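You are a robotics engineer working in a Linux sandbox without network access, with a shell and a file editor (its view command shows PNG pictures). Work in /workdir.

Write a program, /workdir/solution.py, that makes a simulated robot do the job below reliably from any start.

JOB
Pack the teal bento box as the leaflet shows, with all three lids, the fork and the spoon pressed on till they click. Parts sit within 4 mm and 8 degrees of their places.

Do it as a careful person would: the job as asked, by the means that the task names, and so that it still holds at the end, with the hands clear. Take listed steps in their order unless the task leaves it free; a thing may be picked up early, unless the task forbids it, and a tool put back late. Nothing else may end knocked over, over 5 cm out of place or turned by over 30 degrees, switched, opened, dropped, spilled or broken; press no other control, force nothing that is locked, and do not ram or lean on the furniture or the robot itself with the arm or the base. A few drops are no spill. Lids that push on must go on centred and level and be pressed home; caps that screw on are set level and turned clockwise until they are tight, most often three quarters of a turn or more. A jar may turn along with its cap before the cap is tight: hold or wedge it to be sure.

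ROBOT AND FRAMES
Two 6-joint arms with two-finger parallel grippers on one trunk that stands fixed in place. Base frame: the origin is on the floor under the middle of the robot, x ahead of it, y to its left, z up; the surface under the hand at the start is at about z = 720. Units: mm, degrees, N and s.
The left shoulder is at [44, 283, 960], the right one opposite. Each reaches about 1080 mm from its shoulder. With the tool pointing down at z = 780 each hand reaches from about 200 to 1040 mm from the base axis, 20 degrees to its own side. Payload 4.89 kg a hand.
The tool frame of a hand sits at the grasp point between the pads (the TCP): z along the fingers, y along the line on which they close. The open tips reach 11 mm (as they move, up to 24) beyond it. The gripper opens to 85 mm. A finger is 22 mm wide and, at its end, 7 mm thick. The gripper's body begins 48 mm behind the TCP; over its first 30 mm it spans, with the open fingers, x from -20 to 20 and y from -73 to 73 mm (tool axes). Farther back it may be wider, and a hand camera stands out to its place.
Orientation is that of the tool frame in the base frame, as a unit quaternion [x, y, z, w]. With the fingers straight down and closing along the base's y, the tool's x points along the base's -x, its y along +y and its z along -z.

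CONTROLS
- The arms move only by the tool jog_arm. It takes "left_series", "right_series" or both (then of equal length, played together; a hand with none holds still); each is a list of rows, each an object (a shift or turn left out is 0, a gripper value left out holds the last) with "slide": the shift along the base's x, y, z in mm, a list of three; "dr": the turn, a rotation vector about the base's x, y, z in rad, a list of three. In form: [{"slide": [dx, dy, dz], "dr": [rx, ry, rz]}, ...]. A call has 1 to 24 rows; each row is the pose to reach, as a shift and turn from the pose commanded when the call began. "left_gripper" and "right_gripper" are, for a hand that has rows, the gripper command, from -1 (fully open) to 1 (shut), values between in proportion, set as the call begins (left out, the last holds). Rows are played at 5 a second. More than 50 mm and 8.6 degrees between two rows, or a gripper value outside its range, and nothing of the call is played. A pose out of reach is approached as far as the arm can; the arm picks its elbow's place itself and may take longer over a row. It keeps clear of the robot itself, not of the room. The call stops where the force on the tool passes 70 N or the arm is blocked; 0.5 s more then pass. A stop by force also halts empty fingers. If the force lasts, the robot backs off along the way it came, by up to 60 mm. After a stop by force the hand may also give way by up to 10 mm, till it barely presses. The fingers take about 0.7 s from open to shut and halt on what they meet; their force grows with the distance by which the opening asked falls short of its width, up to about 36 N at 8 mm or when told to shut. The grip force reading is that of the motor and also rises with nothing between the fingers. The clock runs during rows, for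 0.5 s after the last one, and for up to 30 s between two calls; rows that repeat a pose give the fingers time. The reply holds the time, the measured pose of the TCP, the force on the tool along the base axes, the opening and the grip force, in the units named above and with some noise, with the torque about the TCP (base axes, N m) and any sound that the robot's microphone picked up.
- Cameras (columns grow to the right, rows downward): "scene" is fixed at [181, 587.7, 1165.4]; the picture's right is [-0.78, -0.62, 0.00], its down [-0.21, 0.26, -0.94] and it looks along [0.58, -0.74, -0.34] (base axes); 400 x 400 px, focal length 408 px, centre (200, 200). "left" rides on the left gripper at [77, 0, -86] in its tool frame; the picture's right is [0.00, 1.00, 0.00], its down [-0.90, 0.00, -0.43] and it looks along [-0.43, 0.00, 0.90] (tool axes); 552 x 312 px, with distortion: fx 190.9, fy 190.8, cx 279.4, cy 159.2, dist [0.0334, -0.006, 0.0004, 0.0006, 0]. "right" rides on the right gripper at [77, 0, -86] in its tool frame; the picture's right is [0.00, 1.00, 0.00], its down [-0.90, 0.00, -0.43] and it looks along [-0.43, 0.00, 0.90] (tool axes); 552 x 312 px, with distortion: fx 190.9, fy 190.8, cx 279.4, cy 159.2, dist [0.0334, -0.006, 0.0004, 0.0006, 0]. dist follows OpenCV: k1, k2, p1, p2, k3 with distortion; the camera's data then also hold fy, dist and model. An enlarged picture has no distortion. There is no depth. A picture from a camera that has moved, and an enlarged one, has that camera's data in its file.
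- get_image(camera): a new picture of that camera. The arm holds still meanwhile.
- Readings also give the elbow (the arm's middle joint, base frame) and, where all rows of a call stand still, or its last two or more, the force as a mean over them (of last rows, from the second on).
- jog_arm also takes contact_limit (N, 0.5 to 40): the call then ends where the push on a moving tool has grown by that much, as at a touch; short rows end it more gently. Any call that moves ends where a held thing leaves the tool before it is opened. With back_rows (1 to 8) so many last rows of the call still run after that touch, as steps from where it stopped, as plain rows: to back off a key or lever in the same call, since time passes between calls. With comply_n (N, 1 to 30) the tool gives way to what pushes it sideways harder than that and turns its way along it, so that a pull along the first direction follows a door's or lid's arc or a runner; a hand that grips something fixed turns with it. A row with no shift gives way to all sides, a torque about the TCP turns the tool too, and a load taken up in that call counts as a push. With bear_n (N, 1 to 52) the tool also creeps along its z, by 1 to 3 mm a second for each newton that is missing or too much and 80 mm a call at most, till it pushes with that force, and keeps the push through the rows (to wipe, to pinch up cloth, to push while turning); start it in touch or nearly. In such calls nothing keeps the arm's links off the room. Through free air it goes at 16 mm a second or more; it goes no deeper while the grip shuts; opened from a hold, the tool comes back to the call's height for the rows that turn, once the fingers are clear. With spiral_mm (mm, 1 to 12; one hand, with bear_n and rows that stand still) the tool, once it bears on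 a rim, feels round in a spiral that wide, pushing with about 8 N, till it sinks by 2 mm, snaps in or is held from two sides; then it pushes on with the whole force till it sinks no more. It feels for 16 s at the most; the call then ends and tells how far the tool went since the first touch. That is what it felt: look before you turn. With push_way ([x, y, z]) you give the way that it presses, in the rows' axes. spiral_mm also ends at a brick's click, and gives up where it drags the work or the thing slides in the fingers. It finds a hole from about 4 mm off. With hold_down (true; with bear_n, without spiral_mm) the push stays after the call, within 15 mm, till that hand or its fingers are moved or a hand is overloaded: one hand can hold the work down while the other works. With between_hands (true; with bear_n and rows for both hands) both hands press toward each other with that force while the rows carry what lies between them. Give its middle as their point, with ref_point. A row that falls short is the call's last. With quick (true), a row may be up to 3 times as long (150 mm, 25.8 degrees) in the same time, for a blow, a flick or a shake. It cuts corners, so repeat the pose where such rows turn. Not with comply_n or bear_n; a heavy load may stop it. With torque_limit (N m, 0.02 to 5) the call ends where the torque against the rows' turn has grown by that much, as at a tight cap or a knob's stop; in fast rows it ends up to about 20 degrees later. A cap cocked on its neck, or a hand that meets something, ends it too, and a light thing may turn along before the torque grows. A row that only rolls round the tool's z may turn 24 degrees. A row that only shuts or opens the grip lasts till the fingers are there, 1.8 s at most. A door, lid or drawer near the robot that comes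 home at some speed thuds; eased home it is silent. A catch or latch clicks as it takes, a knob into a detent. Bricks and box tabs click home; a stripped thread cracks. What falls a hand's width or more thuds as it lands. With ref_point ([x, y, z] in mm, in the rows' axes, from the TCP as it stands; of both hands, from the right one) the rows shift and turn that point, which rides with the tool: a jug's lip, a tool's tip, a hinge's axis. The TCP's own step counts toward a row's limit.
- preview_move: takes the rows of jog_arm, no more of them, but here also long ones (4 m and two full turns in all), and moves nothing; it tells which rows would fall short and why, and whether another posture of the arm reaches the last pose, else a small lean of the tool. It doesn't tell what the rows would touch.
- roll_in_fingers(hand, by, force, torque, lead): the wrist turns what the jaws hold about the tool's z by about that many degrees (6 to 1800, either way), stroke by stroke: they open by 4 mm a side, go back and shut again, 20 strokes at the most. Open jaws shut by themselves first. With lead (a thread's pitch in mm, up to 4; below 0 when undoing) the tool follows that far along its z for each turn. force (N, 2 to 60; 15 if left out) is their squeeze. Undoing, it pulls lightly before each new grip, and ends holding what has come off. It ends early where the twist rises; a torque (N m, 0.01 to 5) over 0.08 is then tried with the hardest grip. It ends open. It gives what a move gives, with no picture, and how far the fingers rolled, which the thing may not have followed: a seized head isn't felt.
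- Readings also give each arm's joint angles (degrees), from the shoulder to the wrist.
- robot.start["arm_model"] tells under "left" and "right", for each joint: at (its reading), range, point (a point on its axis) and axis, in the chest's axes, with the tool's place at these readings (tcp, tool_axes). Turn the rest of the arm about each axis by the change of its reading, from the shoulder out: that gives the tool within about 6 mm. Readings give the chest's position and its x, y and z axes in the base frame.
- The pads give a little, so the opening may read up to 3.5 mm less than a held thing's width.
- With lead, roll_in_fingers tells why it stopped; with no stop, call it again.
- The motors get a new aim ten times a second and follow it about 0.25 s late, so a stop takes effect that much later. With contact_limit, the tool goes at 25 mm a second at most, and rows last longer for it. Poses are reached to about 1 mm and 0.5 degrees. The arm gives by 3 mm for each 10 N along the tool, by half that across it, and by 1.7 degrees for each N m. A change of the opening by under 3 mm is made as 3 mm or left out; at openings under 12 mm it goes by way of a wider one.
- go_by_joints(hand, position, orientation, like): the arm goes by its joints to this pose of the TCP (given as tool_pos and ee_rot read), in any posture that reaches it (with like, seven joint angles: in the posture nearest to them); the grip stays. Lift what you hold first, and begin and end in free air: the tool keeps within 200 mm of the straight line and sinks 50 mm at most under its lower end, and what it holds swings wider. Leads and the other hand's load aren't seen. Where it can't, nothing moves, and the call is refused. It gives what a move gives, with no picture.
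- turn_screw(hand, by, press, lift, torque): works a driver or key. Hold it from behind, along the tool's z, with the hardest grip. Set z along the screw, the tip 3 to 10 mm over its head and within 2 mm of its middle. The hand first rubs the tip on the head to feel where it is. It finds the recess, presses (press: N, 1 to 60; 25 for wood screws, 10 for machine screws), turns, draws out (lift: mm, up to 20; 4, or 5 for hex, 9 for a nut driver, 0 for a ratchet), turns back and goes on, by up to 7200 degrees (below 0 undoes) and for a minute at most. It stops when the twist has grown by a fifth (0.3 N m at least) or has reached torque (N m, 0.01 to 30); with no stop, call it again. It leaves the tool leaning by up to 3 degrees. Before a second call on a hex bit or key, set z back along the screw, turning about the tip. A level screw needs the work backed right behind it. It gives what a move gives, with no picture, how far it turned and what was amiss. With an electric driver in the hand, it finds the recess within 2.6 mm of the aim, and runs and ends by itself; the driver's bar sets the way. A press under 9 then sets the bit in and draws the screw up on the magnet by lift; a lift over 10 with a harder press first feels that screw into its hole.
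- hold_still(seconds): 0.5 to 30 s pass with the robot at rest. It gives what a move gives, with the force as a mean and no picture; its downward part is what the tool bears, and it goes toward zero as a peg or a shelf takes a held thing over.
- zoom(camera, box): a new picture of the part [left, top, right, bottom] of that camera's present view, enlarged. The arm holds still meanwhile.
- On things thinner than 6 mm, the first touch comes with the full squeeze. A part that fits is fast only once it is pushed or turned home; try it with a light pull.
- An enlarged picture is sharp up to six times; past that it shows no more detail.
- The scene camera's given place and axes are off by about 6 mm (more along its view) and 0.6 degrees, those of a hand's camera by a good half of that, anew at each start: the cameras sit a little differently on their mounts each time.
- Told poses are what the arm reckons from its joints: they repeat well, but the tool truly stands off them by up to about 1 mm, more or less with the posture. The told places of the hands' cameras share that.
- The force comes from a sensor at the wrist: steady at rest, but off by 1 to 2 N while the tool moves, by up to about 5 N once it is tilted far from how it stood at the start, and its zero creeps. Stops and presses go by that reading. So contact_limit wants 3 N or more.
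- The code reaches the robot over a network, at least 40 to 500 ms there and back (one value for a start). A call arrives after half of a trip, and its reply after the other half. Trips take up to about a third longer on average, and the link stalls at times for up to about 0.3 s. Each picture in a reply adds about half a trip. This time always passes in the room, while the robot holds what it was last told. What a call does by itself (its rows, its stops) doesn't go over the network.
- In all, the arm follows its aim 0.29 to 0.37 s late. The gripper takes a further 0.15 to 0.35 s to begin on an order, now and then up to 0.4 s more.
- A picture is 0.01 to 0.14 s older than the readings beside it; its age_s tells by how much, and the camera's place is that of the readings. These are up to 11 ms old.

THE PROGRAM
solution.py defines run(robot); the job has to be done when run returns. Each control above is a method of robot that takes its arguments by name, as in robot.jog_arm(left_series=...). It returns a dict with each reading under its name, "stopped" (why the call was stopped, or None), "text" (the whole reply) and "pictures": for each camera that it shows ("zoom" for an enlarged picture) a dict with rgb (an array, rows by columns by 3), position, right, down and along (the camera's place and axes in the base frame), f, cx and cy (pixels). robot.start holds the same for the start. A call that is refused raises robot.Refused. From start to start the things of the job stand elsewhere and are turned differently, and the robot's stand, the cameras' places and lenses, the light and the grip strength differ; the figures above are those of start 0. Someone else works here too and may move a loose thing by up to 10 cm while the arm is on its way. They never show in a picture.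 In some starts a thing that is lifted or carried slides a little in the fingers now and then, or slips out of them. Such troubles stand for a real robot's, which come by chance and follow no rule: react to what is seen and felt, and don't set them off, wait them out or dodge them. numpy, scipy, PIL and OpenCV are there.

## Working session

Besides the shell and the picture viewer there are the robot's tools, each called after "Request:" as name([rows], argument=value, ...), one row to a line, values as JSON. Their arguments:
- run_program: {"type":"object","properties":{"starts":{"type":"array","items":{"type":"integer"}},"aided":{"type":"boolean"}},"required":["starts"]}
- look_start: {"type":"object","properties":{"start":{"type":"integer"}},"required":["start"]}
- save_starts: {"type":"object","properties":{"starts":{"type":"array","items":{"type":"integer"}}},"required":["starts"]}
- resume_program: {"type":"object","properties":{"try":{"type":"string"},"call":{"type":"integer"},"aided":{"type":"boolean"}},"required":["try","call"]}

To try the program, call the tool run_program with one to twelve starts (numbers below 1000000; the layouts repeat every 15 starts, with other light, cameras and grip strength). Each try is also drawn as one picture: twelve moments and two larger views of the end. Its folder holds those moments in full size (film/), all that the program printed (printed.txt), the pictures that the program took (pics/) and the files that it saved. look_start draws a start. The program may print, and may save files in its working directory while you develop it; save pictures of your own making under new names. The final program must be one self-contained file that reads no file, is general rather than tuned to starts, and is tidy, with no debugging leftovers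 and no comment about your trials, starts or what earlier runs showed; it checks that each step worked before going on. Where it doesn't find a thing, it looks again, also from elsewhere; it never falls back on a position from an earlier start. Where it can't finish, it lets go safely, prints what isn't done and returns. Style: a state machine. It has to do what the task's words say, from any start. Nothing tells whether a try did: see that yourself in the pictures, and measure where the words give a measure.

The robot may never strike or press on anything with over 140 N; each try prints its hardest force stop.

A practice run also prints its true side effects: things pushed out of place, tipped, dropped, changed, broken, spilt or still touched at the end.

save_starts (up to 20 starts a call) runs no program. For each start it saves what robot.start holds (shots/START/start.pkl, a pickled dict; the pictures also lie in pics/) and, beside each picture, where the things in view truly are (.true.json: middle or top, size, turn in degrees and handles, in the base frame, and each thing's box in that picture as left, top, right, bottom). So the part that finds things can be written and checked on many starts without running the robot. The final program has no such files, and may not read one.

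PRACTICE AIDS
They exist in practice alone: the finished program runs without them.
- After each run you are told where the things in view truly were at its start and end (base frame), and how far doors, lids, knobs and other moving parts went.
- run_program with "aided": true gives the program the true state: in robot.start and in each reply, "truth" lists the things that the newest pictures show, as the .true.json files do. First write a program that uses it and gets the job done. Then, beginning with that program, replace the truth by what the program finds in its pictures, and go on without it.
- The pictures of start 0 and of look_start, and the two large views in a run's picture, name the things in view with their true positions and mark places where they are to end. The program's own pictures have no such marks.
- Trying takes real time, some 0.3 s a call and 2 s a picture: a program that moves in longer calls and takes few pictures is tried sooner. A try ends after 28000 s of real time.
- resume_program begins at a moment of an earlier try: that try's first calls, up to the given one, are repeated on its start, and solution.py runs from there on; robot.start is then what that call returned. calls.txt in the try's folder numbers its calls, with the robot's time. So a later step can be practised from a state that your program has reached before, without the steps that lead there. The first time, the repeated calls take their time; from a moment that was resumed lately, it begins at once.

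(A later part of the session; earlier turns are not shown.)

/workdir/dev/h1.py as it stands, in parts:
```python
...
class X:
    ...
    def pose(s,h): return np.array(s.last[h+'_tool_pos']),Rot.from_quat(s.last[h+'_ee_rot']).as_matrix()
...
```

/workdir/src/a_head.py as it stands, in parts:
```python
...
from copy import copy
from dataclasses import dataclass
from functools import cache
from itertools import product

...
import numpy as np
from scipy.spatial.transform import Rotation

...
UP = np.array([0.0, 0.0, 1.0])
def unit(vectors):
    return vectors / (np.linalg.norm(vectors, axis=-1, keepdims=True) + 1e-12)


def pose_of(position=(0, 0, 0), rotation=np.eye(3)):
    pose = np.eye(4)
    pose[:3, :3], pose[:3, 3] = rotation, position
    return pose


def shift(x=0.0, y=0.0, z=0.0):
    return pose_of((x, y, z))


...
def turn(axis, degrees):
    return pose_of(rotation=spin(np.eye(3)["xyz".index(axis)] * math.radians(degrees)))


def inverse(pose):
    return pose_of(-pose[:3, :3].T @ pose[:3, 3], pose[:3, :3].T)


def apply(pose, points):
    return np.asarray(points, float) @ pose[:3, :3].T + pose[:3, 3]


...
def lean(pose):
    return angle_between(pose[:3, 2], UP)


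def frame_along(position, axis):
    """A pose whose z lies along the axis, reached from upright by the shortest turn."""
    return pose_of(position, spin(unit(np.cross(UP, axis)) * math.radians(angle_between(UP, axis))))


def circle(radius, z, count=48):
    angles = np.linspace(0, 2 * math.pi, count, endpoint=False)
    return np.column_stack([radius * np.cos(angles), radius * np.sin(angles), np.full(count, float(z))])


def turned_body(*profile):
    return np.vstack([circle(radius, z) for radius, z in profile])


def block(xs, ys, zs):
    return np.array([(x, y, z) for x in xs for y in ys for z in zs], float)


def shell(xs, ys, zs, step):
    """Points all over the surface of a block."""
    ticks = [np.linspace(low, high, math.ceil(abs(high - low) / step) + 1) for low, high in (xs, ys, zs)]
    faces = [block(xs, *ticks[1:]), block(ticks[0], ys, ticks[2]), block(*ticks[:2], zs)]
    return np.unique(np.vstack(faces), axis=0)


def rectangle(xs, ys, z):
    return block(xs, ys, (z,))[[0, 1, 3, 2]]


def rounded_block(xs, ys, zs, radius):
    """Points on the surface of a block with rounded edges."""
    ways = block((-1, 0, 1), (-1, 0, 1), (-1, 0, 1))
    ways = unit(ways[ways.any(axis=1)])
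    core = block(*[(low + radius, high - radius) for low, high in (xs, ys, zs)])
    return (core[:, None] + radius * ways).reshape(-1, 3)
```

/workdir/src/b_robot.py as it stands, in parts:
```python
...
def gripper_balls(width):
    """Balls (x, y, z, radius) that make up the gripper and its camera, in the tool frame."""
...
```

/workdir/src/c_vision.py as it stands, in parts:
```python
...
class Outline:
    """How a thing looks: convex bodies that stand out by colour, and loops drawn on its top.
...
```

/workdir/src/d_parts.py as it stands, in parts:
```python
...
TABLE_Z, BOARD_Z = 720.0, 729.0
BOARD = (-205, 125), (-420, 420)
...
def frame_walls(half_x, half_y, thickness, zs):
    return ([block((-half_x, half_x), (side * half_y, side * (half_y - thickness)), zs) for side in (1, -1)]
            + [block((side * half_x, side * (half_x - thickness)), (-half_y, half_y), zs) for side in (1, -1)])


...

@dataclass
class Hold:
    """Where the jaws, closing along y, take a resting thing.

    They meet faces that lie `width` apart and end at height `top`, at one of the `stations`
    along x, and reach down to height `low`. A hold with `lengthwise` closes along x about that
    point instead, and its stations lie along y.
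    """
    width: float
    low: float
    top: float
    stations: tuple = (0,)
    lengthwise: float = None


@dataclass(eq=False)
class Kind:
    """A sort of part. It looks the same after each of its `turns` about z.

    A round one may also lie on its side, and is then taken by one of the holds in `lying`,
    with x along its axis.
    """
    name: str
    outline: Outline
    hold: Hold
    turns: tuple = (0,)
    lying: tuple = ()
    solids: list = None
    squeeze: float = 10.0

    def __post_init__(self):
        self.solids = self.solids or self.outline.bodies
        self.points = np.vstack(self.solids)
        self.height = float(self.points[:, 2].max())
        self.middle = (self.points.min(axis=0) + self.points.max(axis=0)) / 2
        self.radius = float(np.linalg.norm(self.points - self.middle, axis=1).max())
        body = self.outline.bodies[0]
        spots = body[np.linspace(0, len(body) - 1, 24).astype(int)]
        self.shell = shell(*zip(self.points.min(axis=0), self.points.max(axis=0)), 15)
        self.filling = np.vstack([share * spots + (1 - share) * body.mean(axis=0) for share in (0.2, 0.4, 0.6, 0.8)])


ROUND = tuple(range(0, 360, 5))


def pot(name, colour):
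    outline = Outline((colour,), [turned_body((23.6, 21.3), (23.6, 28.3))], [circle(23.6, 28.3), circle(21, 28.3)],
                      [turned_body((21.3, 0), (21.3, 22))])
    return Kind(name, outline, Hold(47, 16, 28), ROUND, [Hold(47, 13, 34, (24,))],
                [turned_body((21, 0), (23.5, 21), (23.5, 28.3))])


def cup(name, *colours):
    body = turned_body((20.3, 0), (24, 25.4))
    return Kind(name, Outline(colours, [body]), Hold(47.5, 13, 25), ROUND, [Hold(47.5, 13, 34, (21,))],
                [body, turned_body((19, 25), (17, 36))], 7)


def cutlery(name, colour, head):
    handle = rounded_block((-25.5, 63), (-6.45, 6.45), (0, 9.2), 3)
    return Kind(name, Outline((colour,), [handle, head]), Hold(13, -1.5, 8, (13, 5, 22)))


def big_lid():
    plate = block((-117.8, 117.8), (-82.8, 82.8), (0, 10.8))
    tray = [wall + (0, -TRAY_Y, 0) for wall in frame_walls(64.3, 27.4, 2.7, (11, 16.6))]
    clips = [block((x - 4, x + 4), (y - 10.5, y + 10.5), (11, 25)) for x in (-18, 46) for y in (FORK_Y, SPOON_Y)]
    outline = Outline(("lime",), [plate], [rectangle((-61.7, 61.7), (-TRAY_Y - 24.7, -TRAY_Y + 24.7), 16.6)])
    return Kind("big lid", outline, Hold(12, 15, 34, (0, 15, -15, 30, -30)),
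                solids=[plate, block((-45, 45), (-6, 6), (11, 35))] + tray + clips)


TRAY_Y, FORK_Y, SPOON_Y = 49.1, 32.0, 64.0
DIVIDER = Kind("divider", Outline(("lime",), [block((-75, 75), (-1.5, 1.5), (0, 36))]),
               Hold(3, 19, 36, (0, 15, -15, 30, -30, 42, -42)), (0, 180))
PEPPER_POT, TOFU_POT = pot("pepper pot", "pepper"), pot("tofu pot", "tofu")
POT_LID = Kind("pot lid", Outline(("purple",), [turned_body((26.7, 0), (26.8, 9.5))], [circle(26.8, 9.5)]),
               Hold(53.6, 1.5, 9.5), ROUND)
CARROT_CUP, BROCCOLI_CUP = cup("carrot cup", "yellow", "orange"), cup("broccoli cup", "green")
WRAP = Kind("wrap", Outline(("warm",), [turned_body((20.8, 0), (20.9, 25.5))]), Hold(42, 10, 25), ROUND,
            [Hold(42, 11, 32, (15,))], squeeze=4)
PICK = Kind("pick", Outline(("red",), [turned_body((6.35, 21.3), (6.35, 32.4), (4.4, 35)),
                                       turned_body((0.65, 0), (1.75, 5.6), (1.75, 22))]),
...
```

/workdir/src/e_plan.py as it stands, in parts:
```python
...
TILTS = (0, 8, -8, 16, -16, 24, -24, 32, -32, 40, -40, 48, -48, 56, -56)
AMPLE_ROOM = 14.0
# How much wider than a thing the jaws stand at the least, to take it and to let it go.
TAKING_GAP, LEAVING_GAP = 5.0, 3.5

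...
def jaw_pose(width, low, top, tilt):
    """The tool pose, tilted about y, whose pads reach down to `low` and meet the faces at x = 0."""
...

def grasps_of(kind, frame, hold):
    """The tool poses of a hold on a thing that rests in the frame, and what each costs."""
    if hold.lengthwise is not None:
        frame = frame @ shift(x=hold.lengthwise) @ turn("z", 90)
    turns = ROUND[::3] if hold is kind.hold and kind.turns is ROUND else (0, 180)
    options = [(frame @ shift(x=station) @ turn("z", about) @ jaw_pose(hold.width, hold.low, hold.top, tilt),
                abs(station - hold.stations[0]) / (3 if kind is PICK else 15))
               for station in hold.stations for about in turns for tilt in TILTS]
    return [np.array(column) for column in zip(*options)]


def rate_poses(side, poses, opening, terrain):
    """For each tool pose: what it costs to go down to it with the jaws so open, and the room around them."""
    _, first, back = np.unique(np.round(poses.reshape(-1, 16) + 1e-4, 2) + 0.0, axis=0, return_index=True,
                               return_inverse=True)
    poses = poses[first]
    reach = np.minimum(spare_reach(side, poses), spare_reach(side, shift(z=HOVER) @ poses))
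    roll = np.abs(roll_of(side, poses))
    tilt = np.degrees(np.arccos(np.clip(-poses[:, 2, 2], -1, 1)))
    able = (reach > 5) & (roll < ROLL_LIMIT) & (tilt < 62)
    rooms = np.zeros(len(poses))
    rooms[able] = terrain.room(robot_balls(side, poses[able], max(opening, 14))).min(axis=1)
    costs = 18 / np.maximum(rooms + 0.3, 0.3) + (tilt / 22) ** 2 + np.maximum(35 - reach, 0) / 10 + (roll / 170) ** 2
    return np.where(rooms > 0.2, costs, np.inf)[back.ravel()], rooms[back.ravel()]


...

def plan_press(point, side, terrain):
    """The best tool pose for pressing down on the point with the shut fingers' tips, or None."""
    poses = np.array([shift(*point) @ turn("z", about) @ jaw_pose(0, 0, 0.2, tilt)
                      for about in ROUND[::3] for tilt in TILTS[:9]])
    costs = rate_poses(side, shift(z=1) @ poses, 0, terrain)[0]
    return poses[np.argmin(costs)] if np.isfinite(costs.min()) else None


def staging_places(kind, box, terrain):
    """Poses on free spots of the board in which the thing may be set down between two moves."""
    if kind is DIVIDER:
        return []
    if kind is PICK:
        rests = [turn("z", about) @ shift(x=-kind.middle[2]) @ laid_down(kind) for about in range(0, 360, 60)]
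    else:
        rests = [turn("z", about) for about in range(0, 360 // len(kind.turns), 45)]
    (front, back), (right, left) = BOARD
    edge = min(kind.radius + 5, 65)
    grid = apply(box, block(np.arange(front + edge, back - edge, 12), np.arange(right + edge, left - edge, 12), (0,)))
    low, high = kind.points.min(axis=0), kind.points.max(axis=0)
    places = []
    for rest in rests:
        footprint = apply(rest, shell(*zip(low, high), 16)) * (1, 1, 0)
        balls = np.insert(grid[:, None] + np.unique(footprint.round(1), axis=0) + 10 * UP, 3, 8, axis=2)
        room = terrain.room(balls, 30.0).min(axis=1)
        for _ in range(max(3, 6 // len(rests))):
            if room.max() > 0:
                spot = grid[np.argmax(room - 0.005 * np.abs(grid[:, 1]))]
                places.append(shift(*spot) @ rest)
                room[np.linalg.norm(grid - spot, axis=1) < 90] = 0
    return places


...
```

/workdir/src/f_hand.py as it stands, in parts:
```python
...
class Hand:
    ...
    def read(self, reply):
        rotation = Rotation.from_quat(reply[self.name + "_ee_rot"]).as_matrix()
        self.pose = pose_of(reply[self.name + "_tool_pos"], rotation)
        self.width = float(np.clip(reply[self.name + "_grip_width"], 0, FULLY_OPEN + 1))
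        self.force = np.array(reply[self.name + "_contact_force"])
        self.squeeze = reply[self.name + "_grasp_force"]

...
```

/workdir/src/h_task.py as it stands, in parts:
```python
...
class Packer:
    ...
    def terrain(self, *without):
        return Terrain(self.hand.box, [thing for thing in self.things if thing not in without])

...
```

View /tmp/m.png

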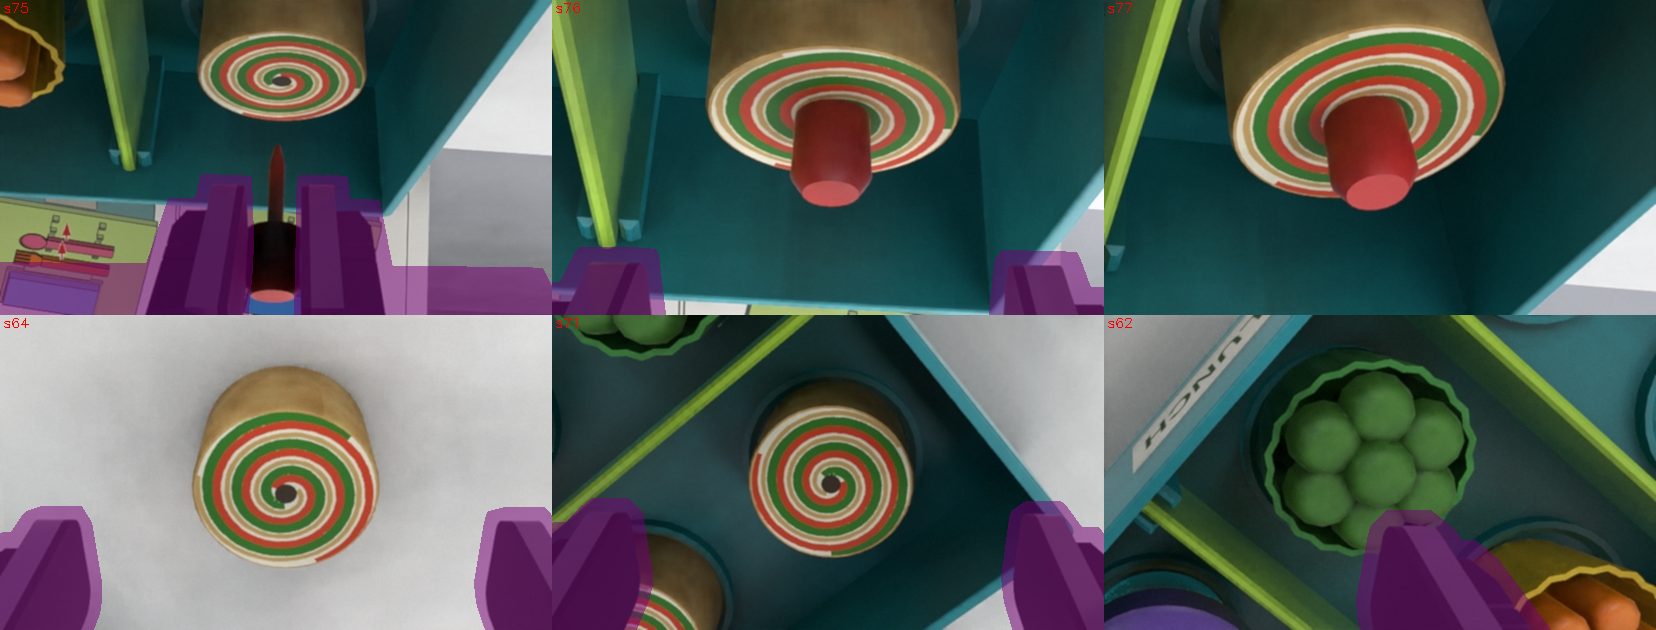

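```bash
cd /workdir; cp -r src dev/src_019; python - <<'E'
import re
def sub(f,a,b):
    s=open(f).read(); assert s.count(a)==1,(f,a,s.count(a)); open(f,'w').write(s.replace(a,b))
def cut(f,a,b,new):
    s=open(f).read(); i=s.index(a); j=s.index(b,i) if b else len(s); open(f,'w').write(s[:i]+new+s[j:])

sub('src/a_head.py','from scipy.spatial.transform import Rotation','from scipy.spatial import ConvexHull\nfrom scipy.spatial.distance import cdist\nfrom scipy.spatial.transform import Rotation')
sub('src/a_head.py','''def frame_along(''','''def tilt_of(tools):
    """How far tool poses point off straight down."""
    return np.degrees(np.arccos(np.clip(-tools[..., 2, 2], -1, 1)))


def frame_along(''')
sub('src/a_head.py','''def rounded_block(''','''def skin(bodies, count):
    """About so many points, strewn evenly over the surfaces of convex bodies."""
    corners = np.vstack([body[ConvexHull(body).simplices] for body in bodies])
    areas = np.linalg.norm(np.cross(corners[:, 1] - corners[:, 0], corners[:, 2] - corners[:, 0]), axis=1)
    faces = np.searchsorted(np.cumsum(areas), (np.arange(count) + 0.5) / count * areas.sum())
    return np.einsum("ij,ijk->ik", np.random.default_rng(0).dirichlet((0.5, 0.5, 0.5), count), corners[faces])


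def rounded_block(''')

cut('src/d_parts.py','@dataclass\nclass Hold:',None,'''ROUND = tuple(range(0, 360, 5))
ANY_WAY, ACROSS, LENGTHWISE = ROUND[::3], (0, 180), (90, 270)
UPRIGHT, LYING, ON_SIDE, OVERTURNED = np.eye(4), turn("y", 90), turn("x", 90), turn("x", 180)


@dataclass
class Hold:
    """Where the jaws take a resting thing.

    They meet faces that lie `width` apart and end at height `top`, and reach down to height `low`.
    They stand at one of the `stations` along x, and close along y, turned by one of the `turns`.
    """
    width: float
    low: float
    top: float
    stations: tuple = (0,)
    turns: tuple = ACROSS
    asides: tuple = (0,)


@dataclass
class Rest:
    """A way for a thing to lie: its pose over the origin, and the holds that it then offers."""
    pose: np.ndarray
    holds: list


@dataclass(eq=False)
class Kind:
    """A sort of part. It looks the same after each of its `turns` about z, if `reversible` also overturned."""
    name: str
    outline: Outline
    rests: list
    turns: tuple = (0,)
    solids: list = None
    reversible: bool = False
    soft: bool = False

    def __post_init__(self):
        self.solids = self.solids or self.outline.bodies
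        self.points = np.vstack(self.solids)
        self.middle = (self.points.min(axis=0) + self.points.max(axis=0)) / 2
        self.radius = float(np.linalg.norm(self.points - self.middle, axis=1).max())
        self.rests = [Rest(self.settled(rest.pose), rest.holds) for rest in self.rests]
        self.shell = shell(*zip(self.points.min(axis=0), self.points.max(axis=0)), 15)
        self.skin = skin(self.solids, 160)
        body = self.outline.bodies[0]
        spots = body[np.linspace(0, len(body) - 1, 24).astype(int)]
        self.filling = np.vstack([share * spots + (1 - share) * body.mean(axis=0) for share in (0.2, 0.4, 0.6, 0.8)])

    def settled(self, pose):
        """A pose turned like the given one, with the middle over the origin and the lowest point at z = 0."""
        x, y, _ = apply(pose, self.middle)
        return shift(-x, -y, -apply(pose, self.points)[:, 2].min()) @ pose

    def turned(self, pose, about):
        """The pose after a turn of the thing about its middle, in its own axes."""
        return pose @ shift(*self.middle) @ about @ shift(*-self.middle)


def spread_out(step, count):
    return (0, *(side * step * number for number in range(1, count + 1) for side in (1, -1)))


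def divider():
    rests = [Rest(UPRIGHT, [Hold(3, 19, 36, spread_out(14, 3))]), Rest(ON_SIDE, [Hold(36, 0.6, 3, spread_out(14, 4))])]
    return Kind("divider", Outline(("lime",), [block((-75, 75), (-1.5, 1.5), (0, 36))]), rests, (0, 180), reversible=True)


def pot(name, colour):
    outline = Outline((colour,), [turned_body((23.6, 21.3), (23.6, 28.3))], [circle(23.6, 28.3), circle(21, 28.3)],
                      [turned_body((21.3, 0), (21.3, 22))])
    rests = [Rest(UPRIGHT, [Hold(47, 16, 28, turns=ANY_WAY)]),
             Rest(LYING, [Hold(47, 13, 34, (10,)), Hold(28.3, 22, 46, turns=LENGTHWISE)]),
             Rest(OVERTURNED, [Hold(42.6, 12, 28, turns=ANY_WAY)])]
    return Kind(name, outline, rests, ROUND, [turned_body((21, 0), (23.5, 21), (23.5, 28.3))])


def pot_lid():
    outline = Outline(("purple",), [turned_body((26.7, 0), (26.8, 9.5))], [circle(26.8, 9.5)])
    flat = [Hold(53.6, 1.5, 9.5, turns=ANY_WAY)]
    rests = [Rest(UPRIGHT, flat), Rest(LYING, [Hold(53.6, 17, 37), Hold(9.5, 36, 53, turns=LENGTHWISE)]),
             Rest(OVERTURNED, flat)]
    return Kind("pot lid", outline, rests, ROUND)


def cup(name, *colours):
    body, food = turned_body((20.3, 0), (24, 25.4)), turned_body((19, 25), (17, 36))
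    rests = [Rest(UPRIGHT, [Hold(47.5, 13, 25, turns=ANY_WAY)]),
             Rest(LYING, [Hold(47.5, 13, 34, (3,)), Hold(36, 20, 42, turns=LENGTHWISE)]),
             Rest(OVERTURNED, [Hold(47, 6, 20, turns=ANY_WAY)])]
    return Kind(name, Outline(colours, [body], vague=[food]), rests, ROUND, [body, food], soft=True)


def wrap():
    rests = [Rest(UPRIGHT, [Hold(42, 10, 25, turns=ANY_WAY)]),
             Rest(LYING, [Hold(42, 11, 32, (2,)), Hold(25.5, 18, 41, turns=LENGTHWISE)])]
    return Kind("wrap", Outline(("warm",), [turned_body((20.8, 0), (20.9, 25.5))]), rests, ROUND, reversible=True, soft=True)


def pick():
    head, stem = turned_body((6.35, 21.3), (6.35, 32.4), (4.4, 35)), turned_body((0.65, 0), (1.75, 5.6), (1.75, 22))
    lying = [Hold(12.7, 1.2, 9, (11.5, 7.5, 3.5)), Hold(35, 1.2, 9, (0,), LENGTHWISE, (0, 5, -5)), Hold(3.5, 1.2, 8, (-10.5,))]
    rests = [Rest(UPRIGHT, [Hold(12.7, 23, 33, turns=ANY_WAY)]), Rest(LYING, lying),
             Rest(OVERTURNED, [Hold(12.7, 3, 13, turns=ANY_WAY)])]
    return Kind("pick", Outline(("red",), [head, stem]), rests, ROUND)


def big_lid():
    plate = block((-117.8, 117.8), (-82.8, 82.8), (0, 10.8))
    tray = [wall + (0, -TRAY_Y, 0) for wall in frame_walls(64.3, 27.4, 2.7, (11, 16.6))]
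    clips = [block((x - 4, x + 4), (y - 10.5, y + 10.5), (11, 25)) for x in (-18, 46) for y in (FORK_Y, SPOON_Y)]
    outline = Outline(("lime",), [plate], [rectangle((-61.7, 61.7), (-TRAY_Y - 24.7, -TRAY_Y + 24.7), 16.6)])
    return Kind("big lid", outline, [Rest(UPRIGHT, [Hold(12, 15, 34, spread_out(15, 2))])],
                solids=[plate, block((-45, 45), (-6, 6), (11, 35))] + tray + clips)


def ice_pack():
    outline = Outline(("blue",), [rounded_block((-60, 60), (-22.9, 22.9), (0, 17.8), 3.2)])
    rests = [Rest(UPRIGHT, [Hold(46, 7.5, 16, spread_out(15, 2))]), Rest(ON_SIDE, [Hold(18, 24, 44, spread_out(15, 3))])]
    return Kind("ice pack", outline, rests, (0, 180), reversible=True)


def cutlery(name, colour, head):
    handle = rounded_block((-25.5, 63), (-6.45, 6.45), (0, 9.2), 3)
    off_ground = Hold(13, 1.2, 8, (13, 5, 22, -8, 34))
    rests = [Rest(UPRIGHT, [Hold(13, -1.5, 8, (13, 5, 22)), off_ground]),
             Rest(OVERTURNED, [Hold(13, 1.2, 8, (13, -12, 34, 52))])]
    return Kind(name, Outline((colour,), [handle, head]), rests)


TRAY_Y, FORK_Y, SPOON_Y = 49.1, 32.0, 64.0
DIVIDER, POT_LID, WRAP, PICK, BIG_LID, ICE_PACK = divider(), pot_lid(), wrap(), pick(), big_lid(), ice_pack()
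PEPPER_POT, TOFU_POT = pot("pepper pot", "pepper"), pot("tofu pot", "tofu")
CARROT_CUP, BROCCOLI_CUP = cup("carrot cup", "yellow", "orange"), cup("broccoli cup", "green")
FORK = cutlery("fork", "orange", np.array([(x, side * y, z) for x, y in ((-25.5, 6.5), (-35, 10.6), (-62.6, 10.6))
                                           for side in (1, -1) for z in (4, 6.3)]))
SPOON = cutlery("spoon", "pink", np.vstack([circle(1, 9) * (19, 13.1, 1), circle(1, 2) * (10, 7, 1)]) - (44.4, 0, 0))


@dataclass(eq=False)
class Thing:
    """One part, where it was last seen. Of a `vague` one only the spot is known, not how it lies."""
    kind: Kind
    pose: np.ndarray
    vague: bool = False
    packed: bool = False
    clicked: bool = False

    @property
    def middle(self):
        return apply(self.pose, self.kind.middle)

    def bodies(self):
        return [apply(self.pose, solid) for solid in self.kind.solids]


def resting_frame(kind, pose):
    """The rest that is nearest to the thing's pose, and the frame, level or not, in which it rests so."""
    downhill = math.degrees(math.atan2(-pose[2, 1], -pose[2, 0]))
    options = [(rest, pose @ turn("z", about) @ inverse(rest.pose))
               for rest in kind.rests for about in ((downhill,) if kind.turns is ROUND else kind.turns)]
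    return max(options, key=lambda option: option[1][2, 2])
''')

cut('src/e_plan.py','def grasps_of(','def rate_poses(','''def tools_for(kind, hold):
    """The tool poses of a hold in the frame that the thing rests in, and what each costs."""
    options = [(shift(station, aside) @ turn("z", about) @ jaw_pose(hold.width, hold.low, hold.top, tilt),
                math.hypot(station - hold.stations[0], aside) / min(kind.radius / 6, 15))
               for station, aside, about, tilt in product(hold.stations, hold.asides, hold.turns, TILTS)]
    return [np.array(column) for column in zip(*options)]


''')
sub('src/e_plan.py','    tilt = np.degrees(np.arccos(np.clip(-poses[:, 2, 2], -1, 1)))\n','    tilt = tilt_of(poses)\n')
cut('src/e_plan.py','@dataclass\nclass Move:','def plan_press(','''@dataclass
class Move:
    """One hand's way of taking a thing and bringing it to `place`.

    That is its seat, unless it is `staged` on a free spot or passed to the other hand's `onward` move.
    """
    cost: float
    side: int
    grasp: np.ndarray
    width: float
    room: float
    place: np.ndarray
    staged: bool = False
    onward: "Move" = None


def cheapest(moves):
    return min(filter(None, moves), key=lambda move: move.cost, default=None)


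def takings(kind, pose, side, terrain):
    """For each hold of the thing, the moves by which the hand can take it from the pose or leave it there."""
    rest, frame = resting_frame(kind, pose)
    for rank, hold in enumerate(rest.holds):
        tools, base = tools_for(kind, hold)
        costs, rooms = rate_poses(side, frame @ tools, hold.width + TAKING_GAP, terrain)
        moves = [Move(cost, side, grasp, hold.width, room, pose)
                 for cost, grasp, room in zip(costs + base + 4 * rank, inverse(pose) @ frame @ tools, rooms) if cost < np.inf]
        if moves:
            yield moves


def plan_setting(moves, places, terrain):
    """The best of the moves, all by one hand and one hold, to end at one of the places; or None."""
    tools = np.array(places)[:, None] @ np.array([move.grasp for move in moves])
    costs = rate_poses(moves[0].side, tools.reshape(-1, 4, 4), moves[0].width + LEAVING_GAP, terrain)[0]
    costs = costs.reshape(len(places), -1) + [move.cost for move in moves]
    where, which = np.unravel_index(np.argmin(costs), costs.shape)
    return replace(moves[which], cost=costs.min(), place=places[where]) if costs.min() < np.inf else None


def plan_direct(kind, pose, places, terrain):
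    """The best single move of a thing from its pose to one of the places, or None."""
    return cheapest(plan_setting(moves, places, terrain) for side in (1, -1) for moves in takings(kind, pose, side, terrain))


def hands_clear(first, second):
    """Whether the grippers of two moves keep apart, each also while it is open and drawn back."""
    def balls(move, opening, backs):
        own = gripper_balls(round(max(move.width + opening, 14)))[::2]
        return np.vstack([np.column_stack([apply(move.grasp @ shift(z=-back), own[:, :3]), own[:, 3]]) for back in backs])

    for backs in ((0,), (30, 60)):
        for moving, still in ((first, second), (second, first)):
            one, other = balls(moving, PASSING_GAP, backs), balls(still, 0, (0,))
            if np.min(cdist(one[:, :3], other[:, :3]) - one[:, 3:] - other[:, 3]) < 9:
                return False
    return True


def plan_meeting(first, second, box, terrain):
    """The first move, ending in front of the box with both hands leaning alike toward the thing; or None."""
    down, apart = unit(first.grasp[:3, 2] + second.grasp[:3, 2]), unit(first.grasp[:3, 2] - second.grasp[:3, 2])
    axes = np.array([first.side * np.cross(apart, down), -first.side * apart, -down])
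    middle = shift(*-(first.grasp + second.grasp)[:3, 3] / 2)
    options = list(product((0, 60, -60), (70, 100, 130), (0, 15, -15, 30, -30)))
    poses = np.array([shift(box[0, 3] - 140, y, BOARD_Z + z) @ turn("z", about) @ pose_of(rotation=axes) @ middle
                      for y, z, about in options])
    costs = sum(rate_poses(move.side, poses @ move.grasp, move.width + PASSING_GAP, terrain)[0] for move in (first, second))
    costs += [z / 30 + abs(about) / 10 for _, z, about in options]
    if costs.min() == np.inf:
        return None
    return replace(first, cost=first.cost + second.cost + costs.min() / 2, place=poses[np.argmin(costs)], onward=second)


def plan_passed(kind, pose, place, box, terrain):
    """The best move in which one hand takes the thing and the other takes it over and sets it down, or None."""
    moves = []
    for side in (1, -1):
        firsts, seconds = sum(takings(kind, pose, side, terrain), []), sum(takings(kind, place, -side, terrain), [])
        if firsts and seconds:
            cosines = np.array([move.grasp[:3, 2] for move in firsts]) @ np.array([move.grasp[:3, 2] for move in seconds]).T
            costs = np.add.outer([move.cost for move in firsts], [move.cost for move in seconds])
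            fitting = np.argwhere((cosines > -0.45) & (cosines < 0.55))
            pairs = ((firsts[one], seconds[other]) for one, other in fitting[np.argsort(costs[tuple(fitting.T)])[:5000]])
            moves += [plan_meeting(*pair, box, terrain) for pair in islice((pair for pair in pairs if hands_clear(*pair)), 4)]
    return cheapest(moves)


''')
cut('src/e_plan.py','def staging_places(',None,'''def staging_places(kind, pose, box, terrain):
    """Poses on free spots of the board in which the thing lies as it does in the given pose."""
    lopsided = kind.turns is not ROUND or 10 < lean(pose) < 170
    rests = [turn("z", about) @ kind.settled(pose) for about in (range(0, 360, 45) if lopsided else (0,))]
    (front, back), (right, left) = BOARD
    edge = min(kind.radius + 15, 65)
    grid = apply(box, block(np.arange(front + edge, back - edge, 12), np.arange(right + edge, left - edge, 12), (0,)))
    places = []
    for rest in rests:
        footprint = np.unique((apply(rest, kind.shell) * (1, 1, 0)).round(1), axis=0)
        room = terrain.room(np.insert(grid[:, None] + footprint + 10 * UP, 3, 10, axis=2), 30.0).min(axis=1)
        for _ in range(3 if lopsided else 6):
            if room.max() > 0:
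                spot = grid[np.argmax(room - 0.005 * np.abs(grid[:, 1]))]
                places.append(shift(*spot) @ rest)
                room[np.linalg.norm(grid - spot, axis=1) < 90] = 0
    return places


def alike(kind, places):
    return [place @ turn("z", about) for place in places for about in kind.turns]


def plan_aside(kind, pose, box, terrain):
    """The best move of a thing to any free spot, where it lies much as it does now; or None."""
    spots = staging_places(kind, resting_frame(kind, pose)[0].pose, box, terrain)
    move = cheapest(plan_direct(kind, pose, alike(kind, [spot]), terrain) for spot in spots[::1 + len(spots) // 9])
    return move and replace(move, staged=True)


def plan_move(kind, pose, place, box, terrain):
    """The best next move toward the place: straight there, by way of a free spot, or from hand to hand."""
    moves = [plan_direct(kind, pose, alike(kind, [place]), terrain)]
    if moves[0] and moves[0].cost < 15:
        return moves[0]
    spots = [] if kind is DIVIDER else staging_places(kind, LYING if kind is PICK else UPRIGHT, box, terrain)
    onward = [(plan_direct(kind, spot, alike(kind, [place]), terrain), spot) for spot in spots]
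    onward = sorted((pair for pair in onward if pair[0]), key=lambda pair: pair[0].cost)[:10]
    for second, spot in onward:
        first = plan_direct(kind, pose, alike(kind, [spot]), terrain)
        if first:
            costs = sorted([first.cost, second.cost])
            moves.append(replace(first, cost=costs[1] + 0.2 * costs[0] + 4, staged=True))
    if not any(moves):
        moves = [plan_passed(kind, pose, place, box, terrain)]
        for _, spot in onward[:2]:
            first = plan_passed(kind, pose, spot, box, terrain)
            moves.append(first and replace(first, cost=first.cost + 4, onward=replace(first.onward, staged=True)))
    return cheapest(moves)
''')
sub('src/e_plan.py','''# How much wider than a thing the jaws stand at the least, to take it and to let it go.
TAKING_GAP, LEAVING_GAP = 5.0, 3.5''','''# How much wider than a thing the jaws stand at the least, to take it, to let it go and to pass it on.
TAKING_GAP, LEAVING_GAP, PASSING_GAP = 5.0, 3.5, 16.0''')
sub('src/a_head.py','from dataclasses import dataclass','from dataclasses import dataclass, replace')
sub('src/a_head.py','from itertools import product','from itertools import islice, product')
E
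cat dev/t1.py
```

```text
import sys,json,time; sys.path.insert(0,'/workdir/dev')
from lib import *
NAMES={'divider':DIVIDER,'tofu':TOFU_POT,'pepper':PEPPER_POT,'pot lid':POT_LID,'carrot':CARROT_CUP,'broccoli':BROCCOLI_CUP,'wrap':WRAP,'pick':PICK,'bento lid':BIG_LID,'ice':ICE_PACK,'fork':FORK,'spoon':SPOON}
def layout(s):
    T={}
    for f in glob.glob(f'shots/{s}/pics/*.true.json'):
        d=json.load(open(f)); d=d if isinstance(d,list) else d.get('things',d)
        for t in d: T[(t['name'],tuple(t.get('centre',t.get('top',()))))]=t
    th=[]
    for t in T.values():
        k=[v for n,v in NAMES.items() if n in t['name']]
        if not k or 'pusher' in t['name']: continue
        k=k[0]; c=np.array(t['centre']); y=t['yaw']
        if k is DIVIDER: R=turn('z',y+90)
        elif k is PICK: R=turn('z',y-90)@turn('y',90)
        elif k is BIG_LID: R=turn('z',y+180)
        elif k in(FORK,SPOON): R=turn('z',y+180)
        else: R=turn('z',y)
        p=shift(*c)@R@shift(*-k.middle)
        if k is not PICK and t['tilt']>2: p[2,3]=729
        if k is PICK: p[2,3]=(735.35 if c[2]>730 else 726.35)
        elif k not in (FORK,SPOON): p[2,3]=729 if p[2,3]>724 else 720
        th.append(Thing(k,p))
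    f=[t for t in th if t.kind is FORK]
    d=[t for t in th if t.kind is DIVIDER]
    B=shift(f[0].middle[0]+100,f[0].middle[1]+276,729) if f else shift(d[0].middle[0]-20,min(t.middle[1] for t in d)-360,729)
    return B,th
if __name__=='__main__':
  for s in map(int,sys.argv[1:]):
    B,th=layout(s); L=B@shift(z=40)@turn('z',90)
    S=[(DIVIDER,B@shift(0,-37,3)),(DIVIDER,B@shift(0,37,3)),(PEPPER_POT,B@shift(37,-75,3)),(TOFU_POT,B@shift(-37,-75,3)),(POT_LID,B@shift(37,-75,24.3)),(POT_LID,B@shift(-37,-75,24.3)),(CARROT_CUP,B@shift(37,0,3)),(BROCCOLI_CUP,B@shift(-37,0,3)),(WRAP,B@shift(37,75,3)),(WRAP,B@shift(-37,75,3)),(PICK,B@shift(37,75,15)),(PICK,B@shift(-37,75,15)),(BIG_LID,L),(ICE_PACK,L@shift(0,-49,11)),(FORK,L@shift(-1,32,15)),(SPOON,L@shift(-1,64,15))]
    out=[];t0=time.time()
    for k,pl in S:
        c=[t for t in th if t.kind is k and not t.packed]
        if not c: out.append(k.name[:5]+':?'); th.append(Thing(k,pl,True)); continue
        ms=[(plan_move(k,t.pose,pl,B,Terrain(B,[o for o in th if o is not t])),t) for t in c]
        ms=[m for m in ms if m[0]]
        if not ms: out.append(k.name[:5]+':NONE'); t=c[0]
        else:
            m,t=min(ms,key=lambda m:m[0].cost)
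            out.append('%s:%s%.0f%s/%.0f'%(k.name[:5],'LR'[m.side<0],m.cost,'s'*m.staged,lean(m.place@m.grasp@DOWN))+'/%.1f'%rate_poses(m.side,(m.place@m.grasp)[None],m.width+LEAVING_GAP,Terrain(B,[o for o in th if o is not t]))[1][0])
        t.pose=pl@shift(z=-8*(k is PICK));t.packed=True
    print(s,B[:2,3],'%.0fs'%(time.time()-t0),' '.join(out),flush=True)
```

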